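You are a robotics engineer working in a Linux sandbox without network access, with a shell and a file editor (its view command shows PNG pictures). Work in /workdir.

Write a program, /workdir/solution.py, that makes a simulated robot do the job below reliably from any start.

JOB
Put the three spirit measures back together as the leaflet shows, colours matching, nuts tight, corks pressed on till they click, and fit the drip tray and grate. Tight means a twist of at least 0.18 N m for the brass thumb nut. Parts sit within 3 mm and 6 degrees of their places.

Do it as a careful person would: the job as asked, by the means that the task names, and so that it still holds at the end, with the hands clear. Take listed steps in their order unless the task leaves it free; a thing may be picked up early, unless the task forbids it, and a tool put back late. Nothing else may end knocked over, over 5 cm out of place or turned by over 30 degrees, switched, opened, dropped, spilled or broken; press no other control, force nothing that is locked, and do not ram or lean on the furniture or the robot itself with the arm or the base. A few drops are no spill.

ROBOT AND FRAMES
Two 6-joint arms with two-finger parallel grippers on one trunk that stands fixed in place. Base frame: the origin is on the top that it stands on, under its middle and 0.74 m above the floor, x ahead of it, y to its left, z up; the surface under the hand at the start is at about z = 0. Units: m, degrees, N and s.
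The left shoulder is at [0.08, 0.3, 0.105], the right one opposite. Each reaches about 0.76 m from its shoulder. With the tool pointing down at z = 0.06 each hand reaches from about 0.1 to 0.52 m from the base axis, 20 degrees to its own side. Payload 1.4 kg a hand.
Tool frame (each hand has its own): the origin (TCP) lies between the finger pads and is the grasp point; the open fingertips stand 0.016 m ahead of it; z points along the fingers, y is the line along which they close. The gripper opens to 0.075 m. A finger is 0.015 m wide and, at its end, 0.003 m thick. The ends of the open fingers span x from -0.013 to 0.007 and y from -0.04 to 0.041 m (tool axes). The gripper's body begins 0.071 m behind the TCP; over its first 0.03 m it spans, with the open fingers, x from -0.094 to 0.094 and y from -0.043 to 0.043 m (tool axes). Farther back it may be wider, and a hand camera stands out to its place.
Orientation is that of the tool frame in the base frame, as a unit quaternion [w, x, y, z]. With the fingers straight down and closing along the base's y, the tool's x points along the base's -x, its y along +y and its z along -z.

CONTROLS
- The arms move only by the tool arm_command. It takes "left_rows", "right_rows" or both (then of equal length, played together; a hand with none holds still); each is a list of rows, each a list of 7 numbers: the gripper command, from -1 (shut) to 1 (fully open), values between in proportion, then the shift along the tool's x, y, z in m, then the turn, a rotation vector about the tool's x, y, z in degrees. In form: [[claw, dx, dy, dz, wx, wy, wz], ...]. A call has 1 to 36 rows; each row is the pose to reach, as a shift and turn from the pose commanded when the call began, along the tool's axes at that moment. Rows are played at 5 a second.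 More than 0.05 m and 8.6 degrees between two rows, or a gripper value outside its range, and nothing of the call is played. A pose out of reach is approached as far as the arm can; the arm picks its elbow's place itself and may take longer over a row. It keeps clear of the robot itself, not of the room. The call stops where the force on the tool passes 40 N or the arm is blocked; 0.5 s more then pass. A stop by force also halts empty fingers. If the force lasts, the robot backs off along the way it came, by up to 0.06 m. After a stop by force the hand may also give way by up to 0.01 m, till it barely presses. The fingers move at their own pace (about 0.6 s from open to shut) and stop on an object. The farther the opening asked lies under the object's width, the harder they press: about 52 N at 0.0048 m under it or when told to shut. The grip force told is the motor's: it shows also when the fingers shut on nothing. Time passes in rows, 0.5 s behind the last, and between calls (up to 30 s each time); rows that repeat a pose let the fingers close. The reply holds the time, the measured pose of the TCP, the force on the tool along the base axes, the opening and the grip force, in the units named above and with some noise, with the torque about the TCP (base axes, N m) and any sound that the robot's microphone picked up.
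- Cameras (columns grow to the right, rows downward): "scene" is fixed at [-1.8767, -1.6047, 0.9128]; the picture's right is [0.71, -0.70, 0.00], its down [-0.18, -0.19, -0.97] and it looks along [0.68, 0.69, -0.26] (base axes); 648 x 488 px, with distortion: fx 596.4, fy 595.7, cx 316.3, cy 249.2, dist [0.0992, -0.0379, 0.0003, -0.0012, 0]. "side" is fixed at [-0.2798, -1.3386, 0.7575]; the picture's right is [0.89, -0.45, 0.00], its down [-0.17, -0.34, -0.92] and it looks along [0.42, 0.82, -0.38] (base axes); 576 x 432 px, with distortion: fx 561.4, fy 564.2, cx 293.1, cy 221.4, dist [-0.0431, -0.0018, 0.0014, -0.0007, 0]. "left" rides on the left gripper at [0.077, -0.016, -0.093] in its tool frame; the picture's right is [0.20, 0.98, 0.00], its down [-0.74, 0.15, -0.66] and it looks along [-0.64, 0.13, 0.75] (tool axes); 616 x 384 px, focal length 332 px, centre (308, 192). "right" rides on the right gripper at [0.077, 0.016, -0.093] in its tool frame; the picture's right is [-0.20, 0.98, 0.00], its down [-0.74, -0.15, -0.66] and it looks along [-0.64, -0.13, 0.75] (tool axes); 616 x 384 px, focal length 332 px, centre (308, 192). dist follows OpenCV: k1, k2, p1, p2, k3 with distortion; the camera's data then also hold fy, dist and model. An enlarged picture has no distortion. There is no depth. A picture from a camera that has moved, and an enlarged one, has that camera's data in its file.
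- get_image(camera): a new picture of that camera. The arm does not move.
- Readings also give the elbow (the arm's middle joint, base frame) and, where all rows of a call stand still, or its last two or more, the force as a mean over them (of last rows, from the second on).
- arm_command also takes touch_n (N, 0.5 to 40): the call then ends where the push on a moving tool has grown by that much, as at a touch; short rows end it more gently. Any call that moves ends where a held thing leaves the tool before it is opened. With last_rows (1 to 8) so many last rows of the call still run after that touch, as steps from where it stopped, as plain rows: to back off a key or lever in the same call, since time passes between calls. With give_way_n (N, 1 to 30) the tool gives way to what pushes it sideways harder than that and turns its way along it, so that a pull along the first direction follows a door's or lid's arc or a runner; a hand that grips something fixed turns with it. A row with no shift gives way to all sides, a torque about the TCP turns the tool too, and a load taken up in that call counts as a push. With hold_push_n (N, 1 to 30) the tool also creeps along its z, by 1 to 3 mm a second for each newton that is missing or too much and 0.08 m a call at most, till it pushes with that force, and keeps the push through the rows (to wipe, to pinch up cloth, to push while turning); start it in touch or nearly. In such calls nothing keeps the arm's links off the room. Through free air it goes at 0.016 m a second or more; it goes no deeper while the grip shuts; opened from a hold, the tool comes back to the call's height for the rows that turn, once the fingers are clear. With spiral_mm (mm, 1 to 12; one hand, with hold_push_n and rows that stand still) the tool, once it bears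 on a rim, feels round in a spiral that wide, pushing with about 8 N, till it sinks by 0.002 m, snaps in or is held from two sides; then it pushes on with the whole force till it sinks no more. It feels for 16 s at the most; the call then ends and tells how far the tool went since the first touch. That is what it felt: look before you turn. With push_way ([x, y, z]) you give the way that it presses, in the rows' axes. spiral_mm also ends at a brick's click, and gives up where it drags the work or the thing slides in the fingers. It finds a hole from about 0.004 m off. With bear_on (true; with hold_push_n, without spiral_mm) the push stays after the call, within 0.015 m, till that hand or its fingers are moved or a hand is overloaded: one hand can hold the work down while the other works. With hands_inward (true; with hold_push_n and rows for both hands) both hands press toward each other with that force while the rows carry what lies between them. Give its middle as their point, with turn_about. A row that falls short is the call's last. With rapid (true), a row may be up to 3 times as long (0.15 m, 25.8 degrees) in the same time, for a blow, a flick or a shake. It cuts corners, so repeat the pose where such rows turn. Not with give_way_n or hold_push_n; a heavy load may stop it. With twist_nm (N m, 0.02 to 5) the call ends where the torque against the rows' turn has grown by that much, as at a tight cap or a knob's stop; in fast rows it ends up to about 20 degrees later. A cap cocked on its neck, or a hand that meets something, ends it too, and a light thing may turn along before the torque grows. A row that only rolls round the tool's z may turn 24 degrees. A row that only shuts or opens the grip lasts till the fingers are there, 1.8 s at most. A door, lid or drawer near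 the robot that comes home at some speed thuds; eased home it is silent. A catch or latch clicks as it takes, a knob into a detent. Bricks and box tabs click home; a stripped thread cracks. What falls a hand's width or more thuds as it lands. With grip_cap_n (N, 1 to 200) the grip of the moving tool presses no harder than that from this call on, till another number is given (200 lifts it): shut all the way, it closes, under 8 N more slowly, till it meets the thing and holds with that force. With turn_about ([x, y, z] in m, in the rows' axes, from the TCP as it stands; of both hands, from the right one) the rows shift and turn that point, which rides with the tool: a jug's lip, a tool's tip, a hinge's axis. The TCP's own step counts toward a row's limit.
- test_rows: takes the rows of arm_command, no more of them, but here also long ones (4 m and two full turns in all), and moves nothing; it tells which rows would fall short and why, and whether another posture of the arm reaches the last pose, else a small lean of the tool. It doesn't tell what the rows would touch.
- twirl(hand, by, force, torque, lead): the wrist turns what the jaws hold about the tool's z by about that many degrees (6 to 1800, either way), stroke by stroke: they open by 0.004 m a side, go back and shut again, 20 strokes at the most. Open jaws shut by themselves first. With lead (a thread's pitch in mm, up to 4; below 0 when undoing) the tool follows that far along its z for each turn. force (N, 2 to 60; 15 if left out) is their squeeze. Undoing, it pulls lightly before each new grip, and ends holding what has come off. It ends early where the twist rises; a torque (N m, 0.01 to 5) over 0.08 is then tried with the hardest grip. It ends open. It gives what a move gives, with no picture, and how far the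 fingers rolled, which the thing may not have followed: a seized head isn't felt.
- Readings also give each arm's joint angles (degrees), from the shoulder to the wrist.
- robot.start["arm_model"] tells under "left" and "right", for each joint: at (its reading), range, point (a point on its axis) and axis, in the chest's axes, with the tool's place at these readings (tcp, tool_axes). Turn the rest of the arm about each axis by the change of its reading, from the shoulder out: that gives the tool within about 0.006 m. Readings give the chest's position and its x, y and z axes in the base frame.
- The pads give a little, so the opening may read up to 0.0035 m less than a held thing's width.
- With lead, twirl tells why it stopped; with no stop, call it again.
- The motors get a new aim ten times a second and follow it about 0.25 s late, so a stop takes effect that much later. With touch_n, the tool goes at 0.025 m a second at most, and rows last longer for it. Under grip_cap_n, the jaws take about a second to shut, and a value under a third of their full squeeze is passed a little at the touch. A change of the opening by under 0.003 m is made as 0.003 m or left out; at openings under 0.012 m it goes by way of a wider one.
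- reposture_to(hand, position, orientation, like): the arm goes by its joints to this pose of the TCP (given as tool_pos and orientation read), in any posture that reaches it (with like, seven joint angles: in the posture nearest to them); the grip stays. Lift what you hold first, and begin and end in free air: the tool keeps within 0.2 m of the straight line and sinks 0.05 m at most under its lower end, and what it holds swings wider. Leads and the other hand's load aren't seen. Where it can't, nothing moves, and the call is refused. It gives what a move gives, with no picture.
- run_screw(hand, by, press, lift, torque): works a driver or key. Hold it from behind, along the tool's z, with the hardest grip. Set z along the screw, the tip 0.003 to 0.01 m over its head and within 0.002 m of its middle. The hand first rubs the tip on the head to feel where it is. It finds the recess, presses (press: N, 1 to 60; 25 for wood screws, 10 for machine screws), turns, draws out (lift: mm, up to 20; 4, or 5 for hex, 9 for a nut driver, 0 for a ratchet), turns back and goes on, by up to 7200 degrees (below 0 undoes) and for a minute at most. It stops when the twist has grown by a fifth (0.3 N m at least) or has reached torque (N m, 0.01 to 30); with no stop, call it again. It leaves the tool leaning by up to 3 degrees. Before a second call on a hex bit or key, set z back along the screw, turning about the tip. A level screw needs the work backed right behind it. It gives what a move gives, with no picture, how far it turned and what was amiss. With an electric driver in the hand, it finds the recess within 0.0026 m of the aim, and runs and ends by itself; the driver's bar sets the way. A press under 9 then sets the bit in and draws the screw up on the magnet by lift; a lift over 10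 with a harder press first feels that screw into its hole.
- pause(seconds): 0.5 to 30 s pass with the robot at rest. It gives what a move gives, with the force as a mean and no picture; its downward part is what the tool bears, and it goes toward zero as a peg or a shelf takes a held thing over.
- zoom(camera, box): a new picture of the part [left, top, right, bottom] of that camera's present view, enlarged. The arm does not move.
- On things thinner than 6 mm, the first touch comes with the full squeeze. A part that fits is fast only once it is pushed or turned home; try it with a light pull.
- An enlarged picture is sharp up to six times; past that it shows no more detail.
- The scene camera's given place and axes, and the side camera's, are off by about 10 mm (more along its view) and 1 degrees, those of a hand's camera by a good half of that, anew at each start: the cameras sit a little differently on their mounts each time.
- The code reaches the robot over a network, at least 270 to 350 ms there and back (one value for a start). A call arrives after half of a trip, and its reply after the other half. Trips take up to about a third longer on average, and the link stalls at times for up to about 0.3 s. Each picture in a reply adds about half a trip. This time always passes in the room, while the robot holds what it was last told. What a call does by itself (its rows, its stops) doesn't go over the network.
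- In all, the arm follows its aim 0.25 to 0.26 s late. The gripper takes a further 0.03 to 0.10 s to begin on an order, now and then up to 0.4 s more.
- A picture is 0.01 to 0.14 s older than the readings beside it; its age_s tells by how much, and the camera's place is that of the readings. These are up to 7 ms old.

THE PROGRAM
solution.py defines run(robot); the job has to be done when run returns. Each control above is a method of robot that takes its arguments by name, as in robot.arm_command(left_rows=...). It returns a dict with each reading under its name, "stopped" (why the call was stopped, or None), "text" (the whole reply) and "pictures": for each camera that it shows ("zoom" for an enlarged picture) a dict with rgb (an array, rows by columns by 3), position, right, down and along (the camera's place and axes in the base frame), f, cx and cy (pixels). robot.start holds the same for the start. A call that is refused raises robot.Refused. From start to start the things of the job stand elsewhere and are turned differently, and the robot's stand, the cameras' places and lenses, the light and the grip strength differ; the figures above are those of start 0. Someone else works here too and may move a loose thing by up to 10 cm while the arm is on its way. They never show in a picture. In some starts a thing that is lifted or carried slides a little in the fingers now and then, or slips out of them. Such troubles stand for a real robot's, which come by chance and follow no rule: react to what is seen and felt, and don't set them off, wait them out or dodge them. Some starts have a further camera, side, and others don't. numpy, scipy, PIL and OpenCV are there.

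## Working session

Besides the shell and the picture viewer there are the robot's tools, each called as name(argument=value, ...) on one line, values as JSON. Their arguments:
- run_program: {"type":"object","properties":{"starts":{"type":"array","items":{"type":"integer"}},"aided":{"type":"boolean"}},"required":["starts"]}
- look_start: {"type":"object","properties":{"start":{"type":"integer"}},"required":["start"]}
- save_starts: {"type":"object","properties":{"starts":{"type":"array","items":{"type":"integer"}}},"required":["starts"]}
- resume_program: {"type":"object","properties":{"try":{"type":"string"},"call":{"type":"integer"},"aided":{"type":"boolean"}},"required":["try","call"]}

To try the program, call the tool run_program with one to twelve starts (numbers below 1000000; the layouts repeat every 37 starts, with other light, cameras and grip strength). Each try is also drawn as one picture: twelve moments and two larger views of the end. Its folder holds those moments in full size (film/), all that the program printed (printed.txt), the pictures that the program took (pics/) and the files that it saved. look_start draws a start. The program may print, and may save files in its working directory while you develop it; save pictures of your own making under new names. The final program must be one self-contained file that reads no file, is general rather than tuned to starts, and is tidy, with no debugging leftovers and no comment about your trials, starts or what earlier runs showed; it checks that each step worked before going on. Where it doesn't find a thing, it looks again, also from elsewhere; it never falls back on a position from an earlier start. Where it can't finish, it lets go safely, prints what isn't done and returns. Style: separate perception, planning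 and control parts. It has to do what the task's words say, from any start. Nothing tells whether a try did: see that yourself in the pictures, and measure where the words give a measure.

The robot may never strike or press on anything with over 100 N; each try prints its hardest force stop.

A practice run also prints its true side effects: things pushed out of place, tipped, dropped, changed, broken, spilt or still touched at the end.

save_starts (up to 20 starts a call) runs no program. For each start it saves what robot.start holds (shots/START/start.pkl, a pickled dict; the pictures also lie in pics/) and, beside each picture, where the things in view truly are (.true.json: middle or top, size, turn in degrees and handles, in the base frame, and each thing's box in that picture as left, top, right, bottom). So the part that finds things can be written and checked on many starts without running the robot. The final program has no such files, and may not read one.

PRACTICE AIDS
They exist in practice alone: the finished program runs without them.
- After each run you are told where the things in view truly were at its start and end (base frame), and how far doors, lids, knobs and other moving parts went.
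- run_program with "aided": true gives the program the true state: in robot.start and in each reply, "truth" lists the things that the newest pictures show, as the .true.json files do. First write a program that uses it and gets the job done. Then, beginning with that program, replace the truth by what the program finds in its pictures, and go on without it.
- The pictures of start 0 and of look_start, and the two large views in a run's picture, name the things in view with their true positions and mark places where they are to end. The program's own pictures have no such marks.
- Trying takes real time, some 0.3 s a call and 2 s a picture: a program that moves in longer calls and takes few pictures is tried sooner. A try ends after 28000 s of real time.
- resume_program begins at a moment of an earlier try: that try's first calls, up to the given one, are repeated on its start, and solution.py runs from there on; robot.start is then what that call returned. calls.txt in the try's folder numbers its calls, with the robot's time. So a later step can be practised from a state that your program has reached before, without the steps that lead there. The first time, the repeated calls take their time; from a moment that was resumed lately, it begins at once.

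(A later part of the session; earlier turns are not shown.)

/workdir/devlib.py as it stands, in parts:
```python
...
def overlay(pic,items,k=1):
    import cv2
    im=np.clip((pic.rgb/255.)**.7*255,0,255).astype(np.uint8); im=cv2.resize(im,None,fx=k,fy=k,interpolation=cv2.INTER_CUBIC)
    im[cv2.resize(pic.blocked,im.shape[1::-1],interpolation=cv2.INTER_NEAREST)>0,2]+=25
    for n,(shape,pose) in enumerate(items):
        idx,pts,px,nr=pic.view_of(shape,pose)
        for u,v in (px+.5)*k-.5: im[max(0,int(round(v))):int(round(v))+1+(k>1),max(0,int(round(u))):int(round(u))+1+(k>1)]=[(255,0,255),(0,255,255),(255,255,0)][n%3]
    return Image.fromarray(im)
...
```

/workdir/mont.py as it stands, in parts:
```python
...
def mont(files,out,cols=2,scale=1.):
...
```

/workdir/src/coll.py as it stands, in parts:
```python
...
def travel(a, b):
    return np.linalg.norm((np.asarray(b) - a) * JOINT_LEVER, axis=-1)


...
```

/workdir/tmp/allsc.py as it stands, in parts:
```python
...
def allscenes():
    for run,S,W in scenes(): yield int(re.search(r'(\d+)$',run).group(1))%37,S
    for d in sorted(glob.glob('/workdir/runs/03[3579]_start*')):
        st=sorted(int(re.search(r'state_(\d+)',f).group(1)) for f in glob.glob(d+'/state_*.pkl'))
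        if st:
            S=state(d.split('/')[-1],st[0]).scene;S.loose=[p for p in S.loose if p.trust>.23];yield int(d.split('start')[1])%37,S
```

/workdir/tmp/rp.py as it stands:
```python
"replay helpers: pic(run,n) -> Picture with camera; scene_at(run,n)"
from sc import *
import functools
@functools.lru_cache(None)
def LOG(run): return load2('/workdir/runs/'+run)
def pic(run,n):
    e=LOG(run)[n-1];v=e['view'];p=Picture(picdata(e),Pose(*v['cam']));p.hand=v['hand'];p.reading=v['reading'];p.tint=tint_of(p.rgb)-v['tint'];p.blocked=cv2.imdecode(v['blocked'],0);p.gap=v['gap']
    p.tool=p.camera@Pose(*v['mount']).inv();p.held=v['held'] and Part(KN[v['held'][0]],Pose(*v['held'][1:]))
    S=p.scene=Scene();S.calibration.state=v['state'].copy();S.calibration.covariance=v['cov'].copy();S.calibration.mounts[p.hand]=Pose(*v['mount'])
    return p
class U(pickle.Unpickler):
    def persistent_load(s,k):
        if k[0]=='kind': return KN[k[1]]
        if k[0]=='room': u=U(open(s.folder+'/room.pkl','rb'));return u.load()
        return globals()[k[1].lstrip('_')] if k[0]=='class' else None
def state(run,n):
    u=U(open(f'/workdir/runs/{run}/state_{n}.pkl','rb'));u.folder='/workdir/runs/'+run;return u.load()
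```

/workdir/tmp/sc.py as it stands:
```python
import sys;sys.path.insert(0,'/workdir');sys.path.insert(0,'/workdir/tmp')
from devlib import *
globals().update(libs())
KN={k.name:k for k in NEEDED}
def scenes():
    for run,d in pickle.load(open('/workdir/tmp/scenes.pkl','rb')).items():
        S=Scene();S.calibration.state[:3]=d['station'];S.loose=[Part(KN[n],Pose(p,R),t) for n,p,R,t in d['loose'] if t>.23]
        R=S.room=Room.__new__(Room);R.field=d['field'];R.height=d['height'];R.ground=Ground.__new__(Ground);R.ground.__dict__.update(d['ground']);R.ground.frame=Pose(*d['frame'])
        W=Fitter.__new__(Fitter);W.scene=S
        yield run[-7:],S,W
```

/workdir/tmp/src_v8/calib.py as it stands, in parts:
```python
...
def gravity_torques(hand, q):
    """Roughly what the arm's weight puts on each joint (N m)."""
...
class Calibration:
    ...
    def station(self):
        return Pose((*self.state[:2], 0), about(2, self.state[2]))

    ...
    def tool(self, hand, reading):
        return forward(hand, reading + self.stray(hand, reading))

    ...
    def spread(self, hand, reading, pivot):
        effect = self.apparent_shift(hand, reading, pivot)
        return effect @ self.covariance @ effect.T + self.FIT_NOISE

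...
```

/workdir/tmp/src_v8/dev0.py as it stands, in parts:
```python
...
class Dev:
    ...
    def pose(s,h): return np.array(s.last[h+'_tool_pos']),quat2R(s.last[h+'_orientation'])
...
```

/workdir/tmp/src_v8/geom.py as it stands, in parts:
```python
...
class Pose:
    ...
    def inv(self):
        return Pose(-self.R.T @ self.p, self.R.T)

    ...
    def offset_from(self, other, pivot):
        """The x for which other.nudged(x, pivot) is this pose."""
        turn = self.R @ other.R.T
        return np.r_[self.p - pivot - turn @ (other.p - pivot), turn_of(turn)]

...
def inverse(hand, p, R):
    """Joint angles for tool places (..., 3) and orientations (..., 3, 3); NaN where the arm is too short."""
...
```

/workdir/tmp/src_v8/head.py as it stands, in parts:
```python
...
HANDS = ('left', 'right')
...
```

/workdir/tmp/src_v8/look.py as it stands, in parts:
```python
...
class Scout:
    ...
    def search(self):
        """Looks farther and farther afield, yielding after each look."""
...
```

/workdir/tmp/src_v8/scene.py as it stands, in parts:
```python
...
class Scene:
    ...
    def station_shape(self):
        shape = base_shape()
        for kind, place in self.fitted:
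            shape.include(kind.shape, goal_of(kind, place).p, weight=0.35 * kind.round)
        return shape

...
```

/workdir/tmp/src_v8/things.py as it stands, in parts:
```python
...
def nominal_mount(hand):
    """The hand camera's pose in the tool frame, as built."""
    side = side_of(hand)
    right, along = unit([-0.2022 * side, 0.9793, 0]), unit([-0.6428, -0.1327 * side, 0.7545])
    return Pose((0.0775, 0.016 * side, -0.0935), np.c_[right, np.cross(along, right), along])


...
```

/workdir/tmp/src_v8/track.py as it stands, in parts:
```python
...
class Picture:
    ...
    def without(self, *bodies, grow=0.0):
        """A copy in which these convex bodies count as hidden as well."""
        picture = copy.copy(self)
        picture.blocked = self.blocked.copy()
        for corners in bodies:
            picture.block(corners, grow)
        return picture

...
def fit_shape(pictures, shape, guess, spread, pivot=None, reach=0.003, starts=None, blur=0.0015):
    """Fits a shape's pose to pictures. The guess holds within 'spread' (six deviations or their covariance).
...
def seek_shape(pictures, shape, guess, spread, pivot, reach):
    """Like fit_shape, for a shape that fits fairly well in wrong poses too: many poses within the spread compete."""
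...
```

View /workdir/tmp/m.png

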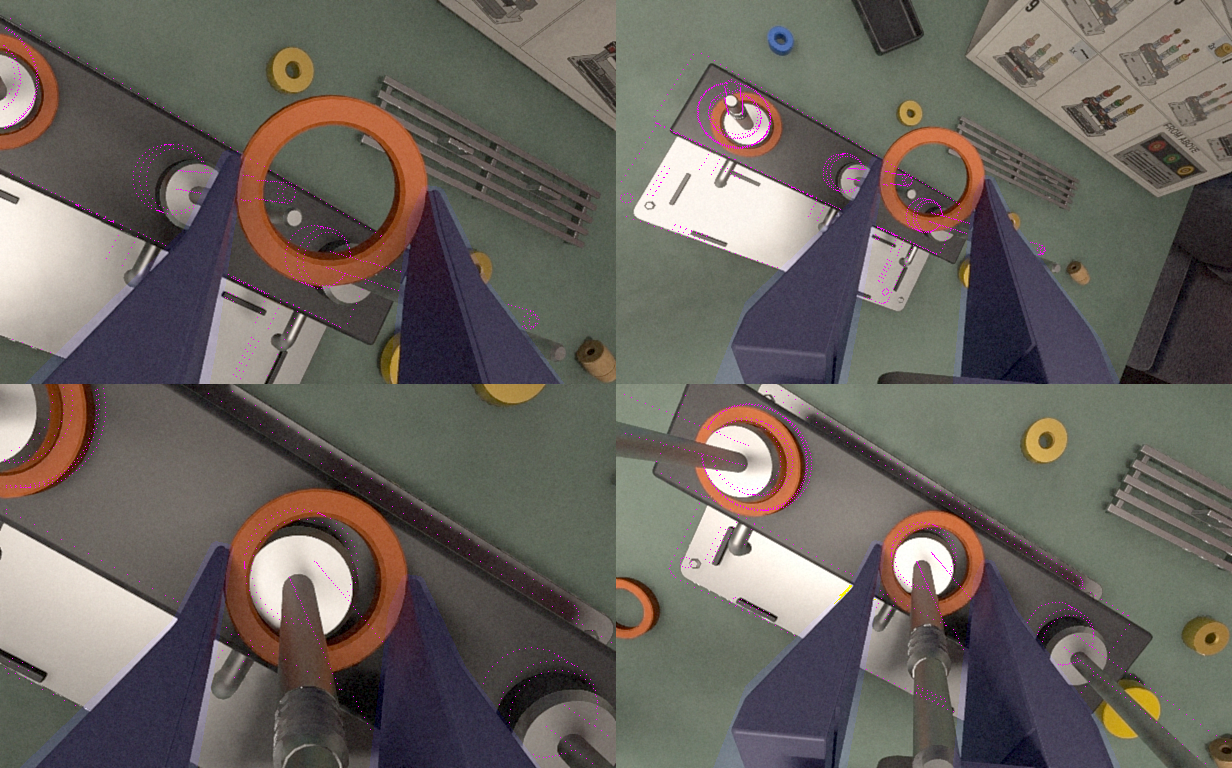

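```bash
cd /workdir; cat src/calib.py; sed -n 150,300p src/track.py
```

```text
# ---------------------------------------------------------------- perception: where the hands truly are

def gravity_torques(hand, q):
    """Roughly what the arm's weight puts on each joint (N m)."""
    (shoulder, elbow, wrist, swing, tcp), axes = arm_frames(hand, q)
    masses = [((shoulder + elbow) / 2, 1.3), ((elbow + wrist) / 2, 1.3), (swing + axes[3] @ (0, 0, 0.04), 0.4),
              (tcp + axes[4] @ (-0.04, 0, -0.115), 0.9)]
    pitch = axes[0][:, 1]
    joints = [(shoulder, pitch, 0), (elbow, pitch, 1), (wrist, pitch, 2), (swing, axes[3][:, 2], 3),
              (swing, axes[4][:, 2], 3)]
    return np.array([0.0] + [9.81 * np.cross(UP, sum(m * (c - place) for c, m in masses[first:])) @ axis
                             for place, axis, first in joints])


class Calibration:
    """A Kalman filter for the station's place and for how the links stray from the joint readings.

    Each joint has an offset, a give under gravity, a play, and a part that holds for the present posture only."""

    LOCAL = np.radians([0.2, 0.25, 0.25, 0.35, 0.35, 0.35])
    SPREAD = np.r_[np.radians([1, 1, 1, 2.5, 2.5, 2.5, 0, 0.15, 0.15, 0.7, 0.7, 0.7, 0, 0, 0, 0.3, 0.3, 0.3]), LOCAL]
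    FIT_NOISE = np.diag([0.00015] * 3 + [0.001] * 3) ** 2

    def __init__(self):
        size = len(self.SPREAD)
        self.slots = {hand: 3 + size * i + np.arange(size) for i, hand in enumerate(HANDS)}
        self.state = np.zeros(3 + 2 * size)
        self.covariance = np.diag(np.r_[0.02, 0.02, 0.06, self.SPREAD, self.SPREAD] ** 2)
        self.mounts = {hand: nominal_mount(hand) for hand in HANDS}

    @property
    def station(self):
        return Pose((*self.state[:2], 0), about(2, self.state[2]))

    def place_station(self, pose):
        self.state[:3] = (*pose.p[:2], heading_of(pose.R[:, 0]))

    @staticmethod
    def terms(hand, q):
        load = gravity_torques(hand, q)
        return np.hstack([np.eye(6), np.diag(load), np.diag(np.tanh(load / 0.1)), np.eye(6)])

    def stray(self, hand, q):
        return self.terms(hand, q) @ self.state[self.slots[hand]]

    def tool(self, hand, reading):
        return forward(hand, reading + self.stray(hand, reading))

    def camera(self, hand, reading):
        return self.tool(hand, reading) @ self.mounts[hand]

    def moved(self, hand, distance):
        """The farther the hand has gone, the less of the last posture's own error is left."""
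        local, kept = self.slots[hand][-6:], np.exp(-distance / 0.25)
        self.state[local] *= kept
        self.covariance[local] *= kept
        self.covariance[:, local] *= kept
        self.covariance[local, local] += (1 - kept ** 2) * self.LOCAL ** 2

    def apparent_shift(self, hand, reading, pivot):
        """How each entry of the state shifts and turns the station about the pivot, as this camera sees it."""
        effect = np.zeros((6, len(self.state)))
        effect[0, 0] = effect[1, 1] = effect[5, 2] = 1
        effect[:3, 2] = np.cross(UP, pivot - self.station.p)
        joints = jacobian(hand, reading)
        joints[:3] += np.cross(joints[3:].T, pivot - forward(hand, reading).p).T
        effect[:, self.slots[hand]] = -joints @ self.terms(hand, reading)
        return effect

    def spread(self, hand, reading, pivot):
        effect = self.apparent_shift(hand, reading, pivot)
        return effect @ self.covariance @ effect.T + self.FIT_NOISE

    def learn(self, hand, reading, fit):
        """Takes in a fit of the station that was made with this filter's station as guess and its spread."""
        spread = self.spread(hand, reading, fit.pivot)
        gain = self.covariance @ self.apparent_shift(hand, reading, fit.pivot).T @ np.linalg.inv(spread)
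        self.state += gain @ fit.pose.offset_from(self.station, fit.pivot)
        self.covariance -= gain @ (spread - np.linalg.inv(np.linalg.inv(spread) + fit.information)) @ gain.T


def fit_mount(hand, pictures):
    """Where the camera sits on the hand, from pictures of the open fingers that are set in the tool frame."""
    mount, shape = nominal_mount(hand), fingers_shape(FULL_OPENING)
    spread = [0.005] * 3 + [0.004] * 3
    fits = [fit_shape(pictures, shape, Pose(), spread, mount.p, reach=0.014, starts=[Pose(mount.R[:, 2] * depth)], blur=0.001)
            for depth in (-0.008, -0.004, 0.0, 0.004, 0.008)]
    best = max(fits, key=lambda fit: fit.support)
    return best.pose.inv() @ mount if best.support > 0.55 else None
                cv2.circle(self.blocked, pixel.round().astype(int).tolist(), int(self.f * (radius + 0.001) / centre[2]), 1, -1)

    def without(self, *bodies, grow=0.0):
        """A copy in which these convex bodies count as hidden as well."""
        picture = copy.copy(self)
        picture.blocked = self.blocked.copy()
        for corners in bodies:
            picture.block(corners, grow)
        return picture

    def sample(self, image, pixels):
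        pixels = pixels.astype(np.float32)
        return cv2.remap(image, pixels[..., 0], pixels[..., 1], cv2.INTER_LINEAR, borderMode=cv2.BORDER_REPLICATE)

    def edge_strength(self, pixels, normals, reach):
        """Contrast across each sample's edge at whole steps from -reach to reach along its normal."""
        steps = np.arange(-reach - 1, reach + 2)[None, :, None]
        line = pixels[:, None] + steps * normals[:, None]
        along = normals[:, None, ::-1] * (1.3, -1.3)
        profile = sum(self.sample(self.tone, line + k * along) for k in (-1, 0, 1)) / 3
        strength = np.linalg.norm(profile[:, 2:] - profile[:, :-2], axis=2) / 2
        return strength * self.shows(line[:, 1:-1].reshape(-1, 2), 1).reshape(strength.shape)

    def edge_maps(self, scale):
        """At that scale, for eight directions, how much each pixel looks like an edge across that direction."""
        if scale not in self.maps:
            tone = cv2.resize(self.tone, None, fx=scale, fy=scale, interpolation=cv2.INTER_AREA)
            gx, gy = cv2.Sobel(tone, -1, 1, 0) / 8, cv2.Sobel(tone, -1, 0, 1) / 8
            xx, xy, yy = (gx * gx).sum(2), (gx * gy).sum(2), (gy * gy).sum(2)
            angles = np.arange(8, dtype=np.float32)[:, None, None] * np.float32(np.pi / 8)
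            across = np.sqrt(np.abs(xx * np.cos(angles) ** 2 + xy * np.sin(2 * angles) + yy * np.sin(angles) ** 2))
            strength = np.maximum(across - np.roll(across, 4, axis=0), 0)
            self.maps[scale] = strength / (strength + EDGE_CONTRAST)
        size = self.maps[scale].shape[:0:-1]
        clear = cv2.resize(self.blocked.astype(np.float32), size, interpolation=cv2.INTER_AREA) == 0
        return [cv2.GaussianBlur(np.where(clear, edges, np.float32(0.15)), (0, 0), 1.0) for edges in self.maps[scale]]

    def view_of(self, shape, pose):
        """The visible edge samples of a shape: indices, points, pixels and unit normals in the picture."""
        eye = pose.inv() @ self.camera.p
        local = shape.edges(eye)
        points = pose @ local
        pixels = self.project(points)
        index = np.flatnonzero(self.shows(pixels) & ((points - self.camera.p) @ self.camera.R[:, 2] > 0.02))
        index = index[~shape.hides(local[index], eye)]
        tangents = unit(self.project(points[index] + 1e-4 * shape.rows[index, 3:6] @ pose.R.T) - pixels[index])
        return index, points[index], pixels[index], tangents[:, ::-1] * (1, -1)


def best_shifts(picture, shape, poses, reach, covariance):
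    """The poses, each moved across the view by up to reach (m) to where its edges fit the picture best; the best first.

    Along the line of sight they are put where the covariance of the place makes it likeliest."""
    shown = picture.view_of(shape, poses[0])[1]
    local = picture.camera.inv() @ (shown.mean(0) if len(shown) else poses[0].p)
    depth = max(0.03, local[2])
    across = np.c_[np.eye(2), -local[:2] / depth] @ picture.camera.R.T
    to_space = covariance @ across.T @ np.linalg.inv(across @ covariance @ across.T)
    span = reach * picture.f / depth
    scale = 0.75 ** max(0, round(np.log(24 / span) / np.log(0.75)))
    k = int(span * scale) + 1
    grid = np.mgrid[-k:k + 1, -k:k + 1].reshape(2, -1).T
    shifts, liking = grid @ to_space.T * depth / picture.f / scale, 1 - 0.1 * (grid ** 2).sum(1) / k ** 2
    steps = (shifts @ picture.camera.R).T[:, :, None].astype(np.float32)
    maps = np.pad(picture.edge_maps(scale), ((0, 0), (1, 1), (1, 1)), constant_values=0.15)
    found = [(0.0, poses[0])]
    for pose in poses:
        index, points, _, normals = picture.view_of(shape, pose)
        if len(index) >= 8:
            x, y, z = (picture.camera.inv() @ points).T[:, None].astype(np.float32) + steps
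            zoom = np.float32(scale * picture.f) / z.clip(0.01)
            u, v = ((along * zoom + np.float32((middle + 0.5) * scale + 1)).clip(0, size - 1).astype(np.int32)
                    for along, middle, size in zip((x, y), picture.centre, maps.shape[:0:-1]))
            bins = np.round(np.arctan2(normals[:, 1], normals[:, 0]) * 8 / np.pi).astype(np.int32) % 8
            weights = shape.rows[index, 7].astype(np.float32)
            score = maps.take((bins * maps.shape[1] + v) * maps.shape[2] + u) @ weights * liking / (weights.sum() + 10)
            found.append((score.max(), pose.shifted(shifts[score.argmax()])))
    return [pose for _, pose in sorted(found, key=lambda pair: -pair[0])]


def match_edges(picture, shape, pose, blur):
    """Pairs each visible sample with the picture's likeliest edge within about 'blur' pixels."""
    index, points, pixels, normals = picture.view_of(shape, pose)
    if not len(index):
        return index, points, pixels, normals, np.zeros(0), np.zeros(0)
    reach = int(2.5 * blur) + 2
    strength = picture.edge_strength(pixels, normals, reach)
    before, here, after = strength[:, :-2], strength[:, 1:-1], strength[:, 2:]
    peak = (here >= before) & (here > after) & (before > 0) & (after > 0)
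    offsets = np.arange(1 - reach, reach) + 0.5 * (before - after) / np.minimum(before + after - 2 * here, -1e-6)
    odds = peak * here ** 2 / (here ** 2 + EDGE_CONTRAST ** 2) * np.exp(-0.5 * (np.where(peak, offsets, 0) / blur) ** 2)
    best = (np.arange(len(index)), odds.argmax(1))
    return index, points, pixels, normals, np.where(odds[best] > 0, offsets[best], 0), odds[best]


class Fit:
    """A fitted pose, what the pictures alone tell about it, and the share of the shape's edges that were found."""

    def __init__(self, pose, pivot, information, support, count):
        self.pose, self.pivot, self.information, self.support, self.count = pose, pivot, information, support, count


def covariance_of(spread):
    spread = np.asarray(spread, float)
    return spread if spread.ndim == 2 else np.diag(spread ** 2)


def fit_shape(pictures, shape, guess, spread, pivot=None, reach=0.003, starts=None, blur=0.0015):
    """Fits a shape's pose to pictures. The guess holds within 'spread' (six deviations or their covariance).

    It first seeks as far as 'reach' round the starts, or round the guess."""
    covariance = covariance_of(spread)
    pose = best_shifts(pictures[0], shape, starts or [guess], reach, covariance[:3, :3])[0]
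    if reach > 0.015:
        pose = best_shifts(pictures[0], shape, [pose], reach / 3, covariance[:3, :3])[0]
    return refine(pictures, shape, pose, guess, covariance, guess.p if pivot is None else pivot, blur)


def seek_shape(pictures, shape, guess, spread, pivot, reach):
    """Like fit_shape, for a shape that fits fairly well in wrong poses too: many poses within the spread compete."""
    covariance = covariance_of(spread)
    nudges = np.random.default_rng(0).multivariate_normal(np.zeros(6), covariance, 60) * np.linspace(0, 1.5, 60)[:, None]
    sight = unit(pivot - pictures[0].camera.p)
    starts = [guess.nudged(np.r_[sight * (x[:3] @ sight), x[3:]], pivot) for x in nudges]
    fits = [refine(pictures, shape, pose, guess, covariance, pivot, 0.0015)
            for pose in best_shifts(pictures[0], shape, starts, reach, covariance[:3, :3])[:8]]
    misses = np.array([fit.pose.offset_from(guess, pivot) for fit in fits])
    unlikely = (misses @ np.linalg.inv(covariance) * misses).sum(1)
    return fits[np.argmax([fit.support for fit in fits] - 0.003 * unlikely)]


def refine(pictures, shape, pose, guess, covariance, pivot, blur):
    """Draws the shape's edges from that pose onto those of the pictures, minding the guess and its covariance."""
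    prior = np.linalg.inv(covariance)
    for share in (1, 1, 0.7, 0.5, 0.35, 0.25, 0.15, 0, 0, 0):
        information, pull, found, total, count = np.zeros((6, 6)), np.zeros(6), 0.0, 1e-9, 0
        for picture in pictures:
            pixel = np.linalg.norm(pose @ shape.rows[:, :3].mean(0) - picture.camera.p) / picture.f
            width = max(share * blur / pixel, 0.00025 / pixel, 1.0)
            index, points, pixels, normals, offsets, odds = match_edges(picture, shape, pose, width)
            local = picture.camera.inv() @ points
            slope = np.c_[normals, -(normals * local[:, :2]).sum(1) / local[:, 2]] * picture.f / local[:, 2:]
            slope = slope @ picture.camera.R.T
            jacobian = np.c_[slope, np.cross(points - pivot, slope)]
            weight = odds * shape.rows[index, 7]
            information += jacobian.T @ (jacobian * weight[:, None]) / (2 * width) ** 2
            pull += jacobian.T @ (weight * offsets) / (2 * width) ** 2
            found, total, count = found + weight.sum(), total + shape.rows[index, 7].sum(), count + len(index)
        step = np.linalg.solve(information + prior, pull - prior @ pose.offset_from(guess, pivot))
        pose = pose.nudged(step, pivot)
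    return Fit(pose, pivot, information, found / total, count)
```

```bash
cd /workdir/tmp; cat > v.py <<'E'
from rp import *
import glob,re,time
rows=[]
for f in sorted(glob.glob('../runs/03[35]_start*/notes.txt')):
    for l in open(f):
        m=re.match(r' *(\d+) +station (\w+) doubt \[(.*?)\] shift \[(.*?)\] ([\d.]+) (\d+)',l)
        if m: rows.append((f.split('/')[2],int(m.group(1)),m.group(2),np.array(m.group(3).split(),float),np.array(m.group(4).split(),float),float(m.group(5)),int(m.group(6))))
s=np.array([r[5] for r in rows]);print(len(s),np.percentile(s,[1,5,10,25,50,75]))
z=np.array([np.abs(r[4][:3]/r[3]).max() for r in rows]);print('z',np.percentile(z[s>.6],[50,90,99,100]))
import collections
print(collections.Counter(r[0][-2:] for r in rows if r[5]<.55))
def st(run,n):
    k=[int(re.search(r'state_(\d+)',f).group(1)) for f in glob.glob(f'../runs/{run}/state_*.pkl')];k=[x for x in k if x<n];return k and state(run,max(k))
seen=set()
for run,n,hand,d,sh,sup,cnt in rows:
    if sup<.56 and (run,n//60) not in seen and 'view' in LOG(run)[n-1]:
        W=st(run,n)
        if not W: continue
        seen.add((run,n//60));p=pic(run,n);S=W.scene;S.calibration=p.scene.calibration
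        if p.held: p=p.without(p.tool@p.held.pose@p.held.kind.hull,grow=.0005)
        piv=p.tool.p if np.linalg.norm(p.tool.p-S.station.p)<.25 else S.station@(0,0,.1);sp=S.calibration.spread(p.hand,p.reading,piv);shape=S.station_shape()
        a=fit_shape([p],shape,S.station,sp,piv,3*np.sqrt(np.diag(sp))[:3].max()+.002,None,.002);t=time.time()
        b=seek_shape([p],shape,S.station,6*sp,piv,.02)
        f=lambda a:(a.pose.offset_from(S.station,piv)*np.repeat((1000,57.3),3)).round(1)
        if b.support>a.support+.03 or len(seen)%5==0: print(run[-2:],n,p.held and p.held.kind.name,sup,'|',round(a.support,2),f(a),round(b.support,2),f(b),round(time.time()-t,1))
print(len(seen))
E
timeout 500 python3 v.py
```

```text
2139 [0.3138 0.51   0.57   0.62   0.68   0.73  ]
z [0.731  1.5238 2.5306 4.0909]
Counter({'27': 60, '45': 12, '55': 11, '52': 9, '51': 7, '22': 6, '54': 5, '30': 5, '31': 5, '47': 4, '49': 4, '50': 4, '23': 4, '24': 3, '26': 2, '20': 1, '21': 1, '28': 1})
45 265 None 0.54 | 0.54 [-0.  -1.6  2.1  0.1 -0.1 -0.2] 0.57 [ 0.2 -1.6  2.4  0.2  0.2 -0.2] 4.0
45 518 red head 0.55 | 0.56 [-0.   0.3  1.7  0.  -0.1  0.4] 0.65 [-0.  -0.1  2.1  0.3  0.8  1. ] 2.9
45 792 None 0.47 | 0.48 [ 2.   0.3  1.   0.3 -0.2 -0.2] 0.59 [2.2 0.3 1.  0.1 0.2 0.8] 1.6
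45 844 None 0.48 | 0.46 [ 1.5 -0.   0.9  0.1 -0.3 -0.1] 0.53 [ 1.5 -0.2  1.   0.1 -0.2  1.2] 1.7
45 936 nut 0.55 | 0.54 [ 0.2  0.8  0.3  0.1 -0.   0.2] 0.57 [-0.1  0.9  0.2  0.   0.3  0.5] 2.3
45 1226 None 0.0 | 0.2 [-5.  -5.1 -4.2 -0.8  0.9 -0.1] 0.43 [ -8.1 -16.2  -3.1  -1.9   0.9  -0.8] 0.8
45 1452 grate 0.53 | 0.54 [ 0.9 -0.1 -0.6  0.  -0.2  0. ] 0.55 [ 0.9 -0.  -0.7  0.  -0.3  0. ] 2.4
47 225 None 0.5 | 0.5 [ 0.2 -1.1  1.5  0.4 -0.1 -0.3] 0.57 [ 0.7 -1.4  2.   0.7  0.4 -0.3] 4.0
47 1230 None 0.0 | 0.19 [ 1.4  4.8  0.4  0.6 -0.1  0.3] 0.47 [ 5.8 14.6  4.8  1.8 -0.9  0.9] 0.8
49 255 float 0.53 | 0.61 [ 3.1 -1.3  0.2 -0.1 -0.4 -0.8] 0.7 [ 3.6 -0.8  1.6 -0.1 -0.5 -0.7] 0.8
49 846 None 0.25 | 0.23 [-0.4  0.1  0.1 -0.  -0.  -0.1] 0.65 [-2.4  0.6 -0.1 -0.1 -0.1  0.1] 6.5
50 209 None 0.55 | 0.54 [ 0.5 -0.2  1.  -0.1 -0.1 -0.3] 0.59 [ 1.2 -0.2  1.3 -0.1  0.6 -0.3] 3.0
50 243 None 0.55 | 0.55 [ 0.   0.3  1.2 -0.  -0.1 -0.1] 0.59 [ 0.8  0.2  1.5 -0.   0.7  0.1] 3.6
50 379 None 0.0 | 0.0 [0. 0. 0. 0. 0. 0.] 0.0 [0. 0. 0. 0. 0. 0.] 0.1
51 194 float 0.45 | 0.44 [-0.2 -0.  -1.1 -0.1  0.2 -0. ] 0.65 [ 1.8  1.9 -2.4  0.3  0.1 -0.7] 0.6
51 263 float 0.36 | 0.41 [ 0.2 -4.8 -1.2 -0.6 -0.  -0.1] 0.64 [ 2.1  2.5 -1.4  0.2  0.2 -0.7] 0.8
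51 935 None 0.55 | 0.54 [ 0.2  0.6 -0.3  0.1 -0.1 -0. ] 0.59 [-0.1  0.5 -0.2 -0.2 -0.3 -0.5] 1.6
52 1194 None 0.54 | 0.45 [ 3.9  3.9  0.6  0.6 -0.6  0.2] 0.48 [ 4.7  4.2  0.2  0.8 -0.8  0.1] 1.4
52 1287 cork 0.54 | 0.53 [ 0.9 -0.6  1.9  0.3 -0.2 -0.3] 0.56 [ 0.7 -0.3  2.1  0.5 -0.2 -0.2] 1.8
54 1238 None 0.02 | 0.28 [ 1.2  8.2  2.   1.  -0.2  0.4] 0.38 [ 0.1 14.7  0.2  1.4  0.1  0.9] 0.8
54 1260 tray 0.5 | 0.5 [-2.  -1.2  0.8 -0.2  0.2 -0.3] 0.51 [-2.  -1.5  1.  -0.2  0.3 -0.1] 3.2
55 318 float 0.46 | 0.42 [ 2.5 -0.7  0.6 -0.1 -0.3 -0.1] 0.61 [ 5.1 -0.6 -0.8 -0.1 -0.3 -0.2] 0.6
55 1374 None 0.39 | 0.41 [ 0.2  0.4 -0.4 -0.   0.1  0. ] 0.64 [ 0.6  0.6 -1.  -0.   0.1  0. ] 2.8
55 1386 None 0.25 | 0.25 [ 0.1  0.1 -0.   0.   0.   0. ] 0.58 [ 0.7  1.1 -1.5 -0.1  0.2  0.1] 2.8
20 376 None 0.55 | 0.54 [ 1.4  0.9  1.5  0.1  0.  -0. ] 0.65 [ 1.7  1.2  3.3 -0.4  0.5 -0. ] 4.1
20 618 green head 0.53 | 0.57 [ 1.2  2.2  0.7  0.2 -0.2  0.5] 0.64 [ 0.9  2.   1.3 -0.3  0.1  0.6] 2.6
20 872 nut 0.55 | 0.58 [-0.8  0.6 -0.   0.1  0.2 -0. ] 0.62 [-0.7  0.6  0.3  0.1  0.5 -0.3] 3.0
22 235 float 0.44 | 0.4 [ 3.3 -1.2  5.7  0.4 -1.3 -0.2] 0.75 [ 4.5 -0.8  0.3 -0.3  0.1 -0.4] 1.0
22 321 red tube 0.55 | 0.66 [ 2.8 -1.3  1.8 -0.3 -0.3 -0.3] 0.7 [ 3.1 -1.3  1.9 -0.3  0.3 -0.4] 3.2
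22 1115 cork 0.47 | 0.6 [-0.1 -2.1  1.3 -0.1 -0.1 -0.2] 0.67 [-1.1 -1.3  1.8  0.3 -0.1 -0.1] 1.5
22 1145 None 0.0 | 0.26 [-3.  -8.1 -2.5 -1.   0.4 -0.3] 0.24 [12.2  6.6 14.   1.6 -2.5 -0.4] 0.8
24 771 None 0.5 | 0.49 [ 0.7 -0.5  0.2  0.1 -0.  -0.4] 0.53 [ 1.2 -0.5  0.1  0.2  0.3 -0.6] 3.2
24 868 None 0.55 | 0.47 [ 1.2 -0.2  0.6  0.2 -0.2 -0.2] 0.51 [ 1.2 -0.3  0.6  0.6 -0.  -0.6] 1.6
24 1094 None 0.55 | 0.52 [ 0.8 -0.8 -0.5 -0.1 -0.   0.1] 0.56 [ 0.  -0.8 -0.8 -0.1  0.1  0.7] 2.7
26 214 None 0.53 | 0.51 [ 2.   0.4  1.4 -0.1 -0.2  0.2] 0.6 [1.6 0.3 3.  0.4 0.6 0.6] 3.3
26 266 None 0.54 | 0.53 [ 1.3 -1.3  1.3 -0.2 -0.1  0. ] 0.58 [ 1.8 -1.5  1.8  0.   0.5  0.1] 3.6
27 118 ring 0.49 | 0.5 [-0.5 -6.8 -1.  -1.2  0.5 -0.2] 0.63 [-7.3 -2.2  4.8 -2.3 -1.8  0. ] 4.4
27 122 ring 0.41 | 0.38 [-4.   1.4 -1.   0.3  0.2  0. ] 0.46 [-3.7  0.2  3.2  0.2 -1.3  0.2] 2.9
27 194 None 0.53 | 0.51 [ 0.7 -0.3 -0.3 -0.  -0.1 -0.1] 0.7 [ 1.7 -2.   0.5  0.2 -0.1 -0. ] 3.5
27 246 ring 0.42 | 0.42 [-3.4  1.4  0.7  0.1  0.4 -0.3] 0.46 [-2.4 -0.8  5.3  0.3 -1.2 -0.1] 3.4
27 303 None 0.38 | 0.42 [-0.3 -0.4  1.6  0.4  0.6 -0.3] 0.74 [-0.2 -1.6  5.2  2.   0.7 -0.5] 2.9
27 362 None 0.4 | 0.37 [-0.8 -1.1  2.5 -0.9 -0.5  0.2] 0.41 [-2.  -1.5  4.5 -1.2 -0.8 -0. ] 2.5
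27 426 None 0.51 | 0.49 [-5.6 -1.  -1.2  0.   0.7 -0.3] 0.72 [-9.2 -2.4 -4.6  0.8  0.3 -2.1] 4.6
27 503 ring 0.53 | 0.51 [-3.2 -4.   1.3 -0.9  0.  -0.2] 0.69 [-5.2 -3.5  8.2 -2.4 -1.9  0.9] 4.1
27 548 ring 0.38 | 0.37 [-3.   3.   1.2  0.1  0.1  0.4] 0.47 [-4.3  1.9  5.2 -0.5 -1.2  0.3] 2.9
27 614 ring 0.43 | 0.44 [-1.4  2.  -0.3  0.6 -0.   0.3] 0.77 [-3.9  0.1  2.1  0.7  0.4  0.2] 1.1
27 669 ring 0.53 | 0.56 [-1.2  0.4  1.   0.2  0.1  0.2] 0.75 [-2.4 -0.3  1.2  0.7  0.3 -0. ] 1.2
27 828 None 0.54 | 0.5 [-0.3  0.2  2.8 -0.7  0.1  0.5] 0.62 [-2.1  1.8  2.1 -1.3 -0.3  1. ] 3.7
27 1007 red tube 0.55 | 0.54 [ 1.2  1.7  3.  -0.7 -0.5  0.8] 0.69 [ 0.   2.4  1.9 -1.3 -1.   1.2] 5.7
27 1059 green tube 0.52 | 0.51 [-0.8 -2.   2.8 -0.7  0.1 -0.2] 0.69 [-3.2 -0.   2.3 -1.3 -0.1  0.6] 6.2
27 1109 yellow tube 0.39 | 0.34 [ 1.5  4.9  1.4  0.4 -0.2  0.7] 0.52 [-4.4  3.4  3.6  0.1  0.5 -0.3] 1.2
27 1151 yellow tube 0.45 | 0.44 [ 1.1  2.2  0.2  0.1 -0.   0.5] 0.54 [-1.7  2.4  3.6 -1.   0.4  1.3] 1.8
27 1371 None 0.49 | 0.47 [ 1.  -0.   0.9 -0.  -0.3 -0.2] 0.57 [ 0.1  0.8  0.7 -0.6 -0.6 -0.1] 2.3
27 1397 None 0.5 | 0.48 [ 0.7  0.2  1.   0.  -0.4 -0.2] 0.58 [ 0.6  0.6  0.7 -0.6 -0.6 -0.1] 1.6
28 288 float 0.49 | 0.53 [-0.5  0.5  0.2  0.2  0.1 -0. ] 0.61 [-0.2  0.3  0.1  0.8  0.2 -0.2] 1.0
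30 1306 None 0.0 | 0.0 [0. 0. 0. 0. 0. 0.] 0.0 [0. 0. 0. 0. 0. 0.] 0.2
31 1385 tray 0.54 | 0.54 [-1.5 -1.5  1.9 -0.2 -0.1 -0.4] 0.55 [-1.5 -1.7  2.  -0.1 -0.  -0.2] 2.5
90
```

```bash
cd /workdir/tmp; cat > v.py <<'E'
from rp import *
import glob,re,time
run='035_start27';rows=[]
for l in open(f'../runs/{run}/notes.txt'):
    m=re.match(r' *(\d+) +station (\w+) doubt \[(.*?)\] shift \[(.*?)\] ([\d.]+) (\d+)',l)
    if m: rows.append((int(m.group(1)),m.group(2),float(m.group(5)),int(m.group(6)),m.group(3),m.group(4)))
for r in rows[:10]: print(r)
ks=sorted(int(re.search(r'state_(\d+)',f).group(1)) for f in glob.glob(f'../runs/{run}/state_*.pkl'))
for k in ks[:1]+ks[-1:]:
    c=state(run,k).scene.calibration
    for h in HANDS: print(k,h,np.degrees(c.state[c.slots[h]]).round(2)[:18],(c.mounts[h].offset_from(nominal_mount(h),nominal_mount(h).p)*np.repeat((1000,57.3),3)).round(1))
out=[];last=None;S0=state(run,ks[-1]).scene.station
for n,hand,sup,cnt,_,_ in rows:
    e=LOG(run)[n-1]
    if hand!='left' or cnt<600 or 'view' not in e or n<50 or (last is not None and travel(last,e['view']['reading'])<.05): continue
    last=e['view']['reading'];p=pic(run,n);S=state(run,max([k for k in ks if k<n] or ks[:1])).scene;S.calibration=p.scene.calibration
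    if p.held: p=p.without(p.tool@p.held.pose@p.held.kind.hull,grow=.0005)
    piv=S.station@(0,0,.1);b=seek_shape([p],S.station_shape(),S.station,[.005]*3+[.02]*3,piv,.02)
    tool=S0@b.pose.inv()@p.tool;q=inverse('left',tool.p,tool.R)
    print(n,sup,round(b.support,2),np.degrees(last).round(),np.degrees(q-last).round(1),gravity_torques('left',last).round(2)[3:]);out.append((n,b.support,last,q))
    if len(out)>32: break
pickle.dump(out,open('s27.pkl','wb'))
E
timeout 500 python3 v.py
```

```text
(41, 'left', 0.78, 1230, '27.6 27.5 15.1', '-0.  -1.8 -4.9  1.  -0.  -0. ')
(41, 'left', 0.77, 1034, '3.  3.6 2.4', '-0.6 -3.5  0.7 -0.4  0.1 -0. ')
(41, 'right', 0.76, 910, '23.3 21.4 22.3', '-21.9  -6.4  -5.9   1.4   5.7  -1.7')
(41, 'right', 0.83, 463, '3.4 4.  2.7', ' -2.9 -12.7  -3.3  -0.5   0.3  -0.3')
(44, 'right', 0.81, 1156, '5.  2.6 6.4', '-12.4  -0.6  -5.9  -0.8   0.4   1.7')
(46, 'right', 0.8, 1061, '3.3 3.1 4. ', '-1.6  3.3  4.3  0.5  0.5 -0.8')
(48, 'right', 0.74, 1077, '2.6 2.1 3. ', '-0.8 -1.1  0.4  0.2  0.3 -0.5')
(52, 'left', 0.75, 1125, '3.4 3.4 4.4', ' 0.7 -6.9 10.3 -2.3 -0.9  1.2')
(54, 'left', 0.51, 1142, '3.  1.8 3.3', '-11.3  -1.5 -12.7   1.6   2.5  -1.3')
(56, 'left', 0.71, 1190, '1.9 1.4 2.4', '-1.4 -0.9 -0.4  0.2 -0.  -0.7')
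65 left [-2.3  -1.39  0.84 -2.79  0.88 -3.43  0.    0.05  0.1   1.22 -1.05 -0.02  0.    0.    0.   -0.02 -0.12 -0.04] [ 6.  -4.6  1.   0.2  0.1 -0.2]
65 right [ 0.73 -1.19  1.47 -1.86 -2.97 -4.83  0.    0.02  0.21  0.23 -0.35  0.09  0.    0.    0.    0.05  0.02  0.16] [-10.3  -0.7  -0.1  -0.   -0.    0.1]
1325 left [-1.83 -1.85  1.71 -2.57  1.38 -3.1   0.    0.04  0.04  1.96 -1.87 -0.12  0.    0.    0.   -0.01 -0.4  -0.22] [ 6.  -4.6  1.   0.2  0.1 -0.2]
1325 right [ 0.98 -0.81  2.02 -1.57 -3.31 -5.33  0.    0.01 -0.01  0.59 -0.93  0.35  0.    0.    0.   -0.06  0.02  0.64] [-10.3  -0.7  -0.1  -0.   -0.    0.1]
52 0.75 0.77 [-36. -22.  15.  64. -10. -68.] [-3.5 -0.7  1.  -0.6  2.  -3.9] [0.86 0.09 0.02]
54 0.51 0.76 [ 11.  -4.  31.  63. -73. -59.] [-1.6 -4.8  4.2 -6.8 -0.4 -8.3] [0.14 0.44 0.02]
56 0.71 0.73 [  6. -19.  40.  54. -64. -34.] [-2.  -4.   3.2 -4.2  0.3 -6.2] [0.44 0.4  0.03]
81 0.86 0.86 [ -1. -13.  24.  55. -45. -93.] [-1.9 -2.7  2.2 -1.9  0.8 -4.2] [0.65 0.31 0.01]
118 0.49 0.57 [-62.  -1.   7.  58.  36. 102.] [-0.7 -2.1  0.1  0.5  0.  -2.6] [ 0.7  -0.27 -0.01]
122 0.41 0.5 [-60.  18.   5.  65.  27. 102.] [-0.9 -0.9 -1.   0.3  0.  -2.4] [ 0.21 -0.24  0.  ]
160 0.36 0.4 [-64.  21.  13.  58.  43.  96.] [-1.8 -1.6  1.2 -1.9  1.6 -3.1] [ 0.14 -0.34  0.  ]
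176 0.33 0.39 [-69.  27.  20.  49.  71.  90.] [-2.  -3.6  1.8 -2.2 -0.2 -1.2] [ 0.05 -0.44  0.  ]
195 0.35 0.38 [-76.  30.  13.  72.  70.  68.] [-1.3 -3.   3.2 -4.   0.8 -2. ] [-0.32 -0.4   0.  ]
199 0.41 0.44 [-78.  30.  18.  62.  72.  44.] [-2.2 -0.6  1.3  1.1  1.9 -5.9] [-0.23 -0.41 -0.01]
201 0.41 0.53 [-55. -28.  44.  31.  18.  80.] [-2.9  0.4  0.4  0.5  2.6 -3.3] [ 1.04 -0.13 -0.02]
214 0.37 0.48 [-55.  23.  -5.  76.  17. 108.] [-1.3 -1.7  1.2 -2.1  0.3 -2.6] [ 0.07 -0.16  0.01]
246 0.42 0.45 [-60.  24.  -1.  73.  30. 102.] [-1.3 -2.8  2.6 -3.3  0.3 -2.8] [ 0.02 -0.25  0.01]
266 0.33 0.35 [-66.  30.   3.  73.  50.  91.] [-1.3 -0.3 -2.4  3.   1.2 -5.4] [-0.19 -0.35  0.01]
289 0.4 0.47 [-77.  36.   5.  81.  68.  30.] [-1.8 -4.2  4.8 -4.8  0.8 -0.6] [-0.48 -0.36 -0.01]
291 0.42 0.48 [-55. -27.  43.  31.  18.  80.] [-2.7  0.   0.5  0.3  2.5 -3.3] [ 1.04 -0.13 -0.02]
324 0.38 0.41 [-65.  20.  13.  57.  46.  97.] [-1.8 -1.6  1.2 -1.7  1.3 -3. ] [ 0.16 -0.35  0.  ]
362 0.4 0.4 [-70.  22.   7.  71.  47.  88.] [-1.9 -1.8  1.8 -1.8  1.6 -3.4] [-0.05 -0.35  0.  ]
365 0.44 0.43 [-79.  24.  18.  62.  67.  54.] [-2.4 -2.1  2.5 -1.1  1.8 -3.9] [-0.15 -0.41 -0.01]
367 0.43 0.46 [-55. -28.  43.  32.  18.  80.] [-2.9 -0.4  1.   0.   2.6 -3.5] [ 1.03 -0.13 -0.02]
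426 0.51 0.72 [  14.    3.   23.   71.  -70. -108.] [-1.1 -4.3  4.  -6.  -0.6 -7.3] [ 0.03  0.43 -0.01]
503 0.53 0.61 [-69.   9.  -3.  54.  37. 108.] [-0.6 -3.1  2.6 -2.   0.1 -2.2] [ 0.78 -0.26 -0.01]
509 0.45 0.58 [-67.  28.  -7.  64.  31. 108.] [-0.3  1.1 -2.9  1.5  0.  -3.5] [ 0.29 -0.26  0.  ]
548 0.38 0.49 [-70.  30.  -0.  56.  45. 106.] [-1.1 -1.   0.6 -2.   1.  -2.4] [ 0.24 -0.34  0.  ]
566 0.4 0.43 [-74.  34.   7.  45.  68. 104.] [-1.7 -1.6  0.8 -1.6  2.1 -3. ] [ 0.24 -0.43  0.01]
591 0.38 0.45 [-83.  34.   7.  60.  72.  61.] [-1.5 -3.2  4.8 -6.7  1.5  0.9] [-0.06 -0.43 -0.01]
648 0.53 0.69 [-41.   4. -11.  75.  -5. 100.] [-1.2 -0.1  0.9 -0.5  0.5 -2.9] [ 0.69  0.01 -0.01]
765 0.65 0.76 [-31.   1.  -6.  68.   0.   0.] [-1.7 -0.6  0.8  0.5  0.9 -2.7] [ 0.75 -0.   -0.  ]
783 0.6 0.64 [-31.  -7.  16.  53.  -0.   1.] [-1.8 -1.   1.4 -0.2  0.7 -2.4] [ 0.78  0.   -0.  ]
810 0.67 0.7 [-40.   4.  -9.  59.  -5.   9.] [-1.5 -0.8  1.3 -0.1  1.4 -2.3] [ 0.9   0.02 -0.  ]
828 0.54 0.62 [-39.  -5.  15.  44.  -5.  11.] [-1.9 -0.2  0.6  0.2  1.2 -2.2] [ 0.9   0.03 -0.  ]
1007 0.55 0.69 [-31. -14.  30.  33.   1.   1.] [-2.2 -0.5  0.7  0.6  1.4 -2.4] [ 1.   -0.01 -0.  ]
1026 0.67 0.71 [-31. -14.  37.  26.   1.   1.] [-1.9 -0.6  0.8  0.5  1.3 -2.2] [ 1.02 -0.01 -0.  ]
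```

```bash
cd /workdir/tmp; cat > v.py <<'E'
from rp import *
run='035_start27';ims=[];print([l for l in open(f'../runs/{run}/calls.txt')][120][:200])
for n in (122,118):
    p=pic(run,n);S=state(run,99).scene;S.calibration=p.scene.calibration
    if p.held: p=p.without(p.tool@p.held.pose@p.held.kind.hull,grow=.0005)
    piv=S.station@(0,0,.1);b=seek_shape([p],S.station_shape(),S.station,[.005]*3+[.02]*3,piv,.02);print(b.support,b.pose.offset_from(S.station,piv),p.f,p.centre)
    ims.append(overlay(p,[(S.station_shape(),b.pose)],2))
mont(ims,'m.png',1)
E
python3 v.py
```

```text
121 234.9 s zoom

0.5030084382654552 [-0.0045  0.0016 -0.0007 -0.0003 -0.0343  0.0004] 331.5 [307.5 191.5]
0.5737802958541165 [-0.0026 -0.0091 -0.0041 -0.0077 -0.0181  0.0006] 331.5 [307.5 191.5]
```

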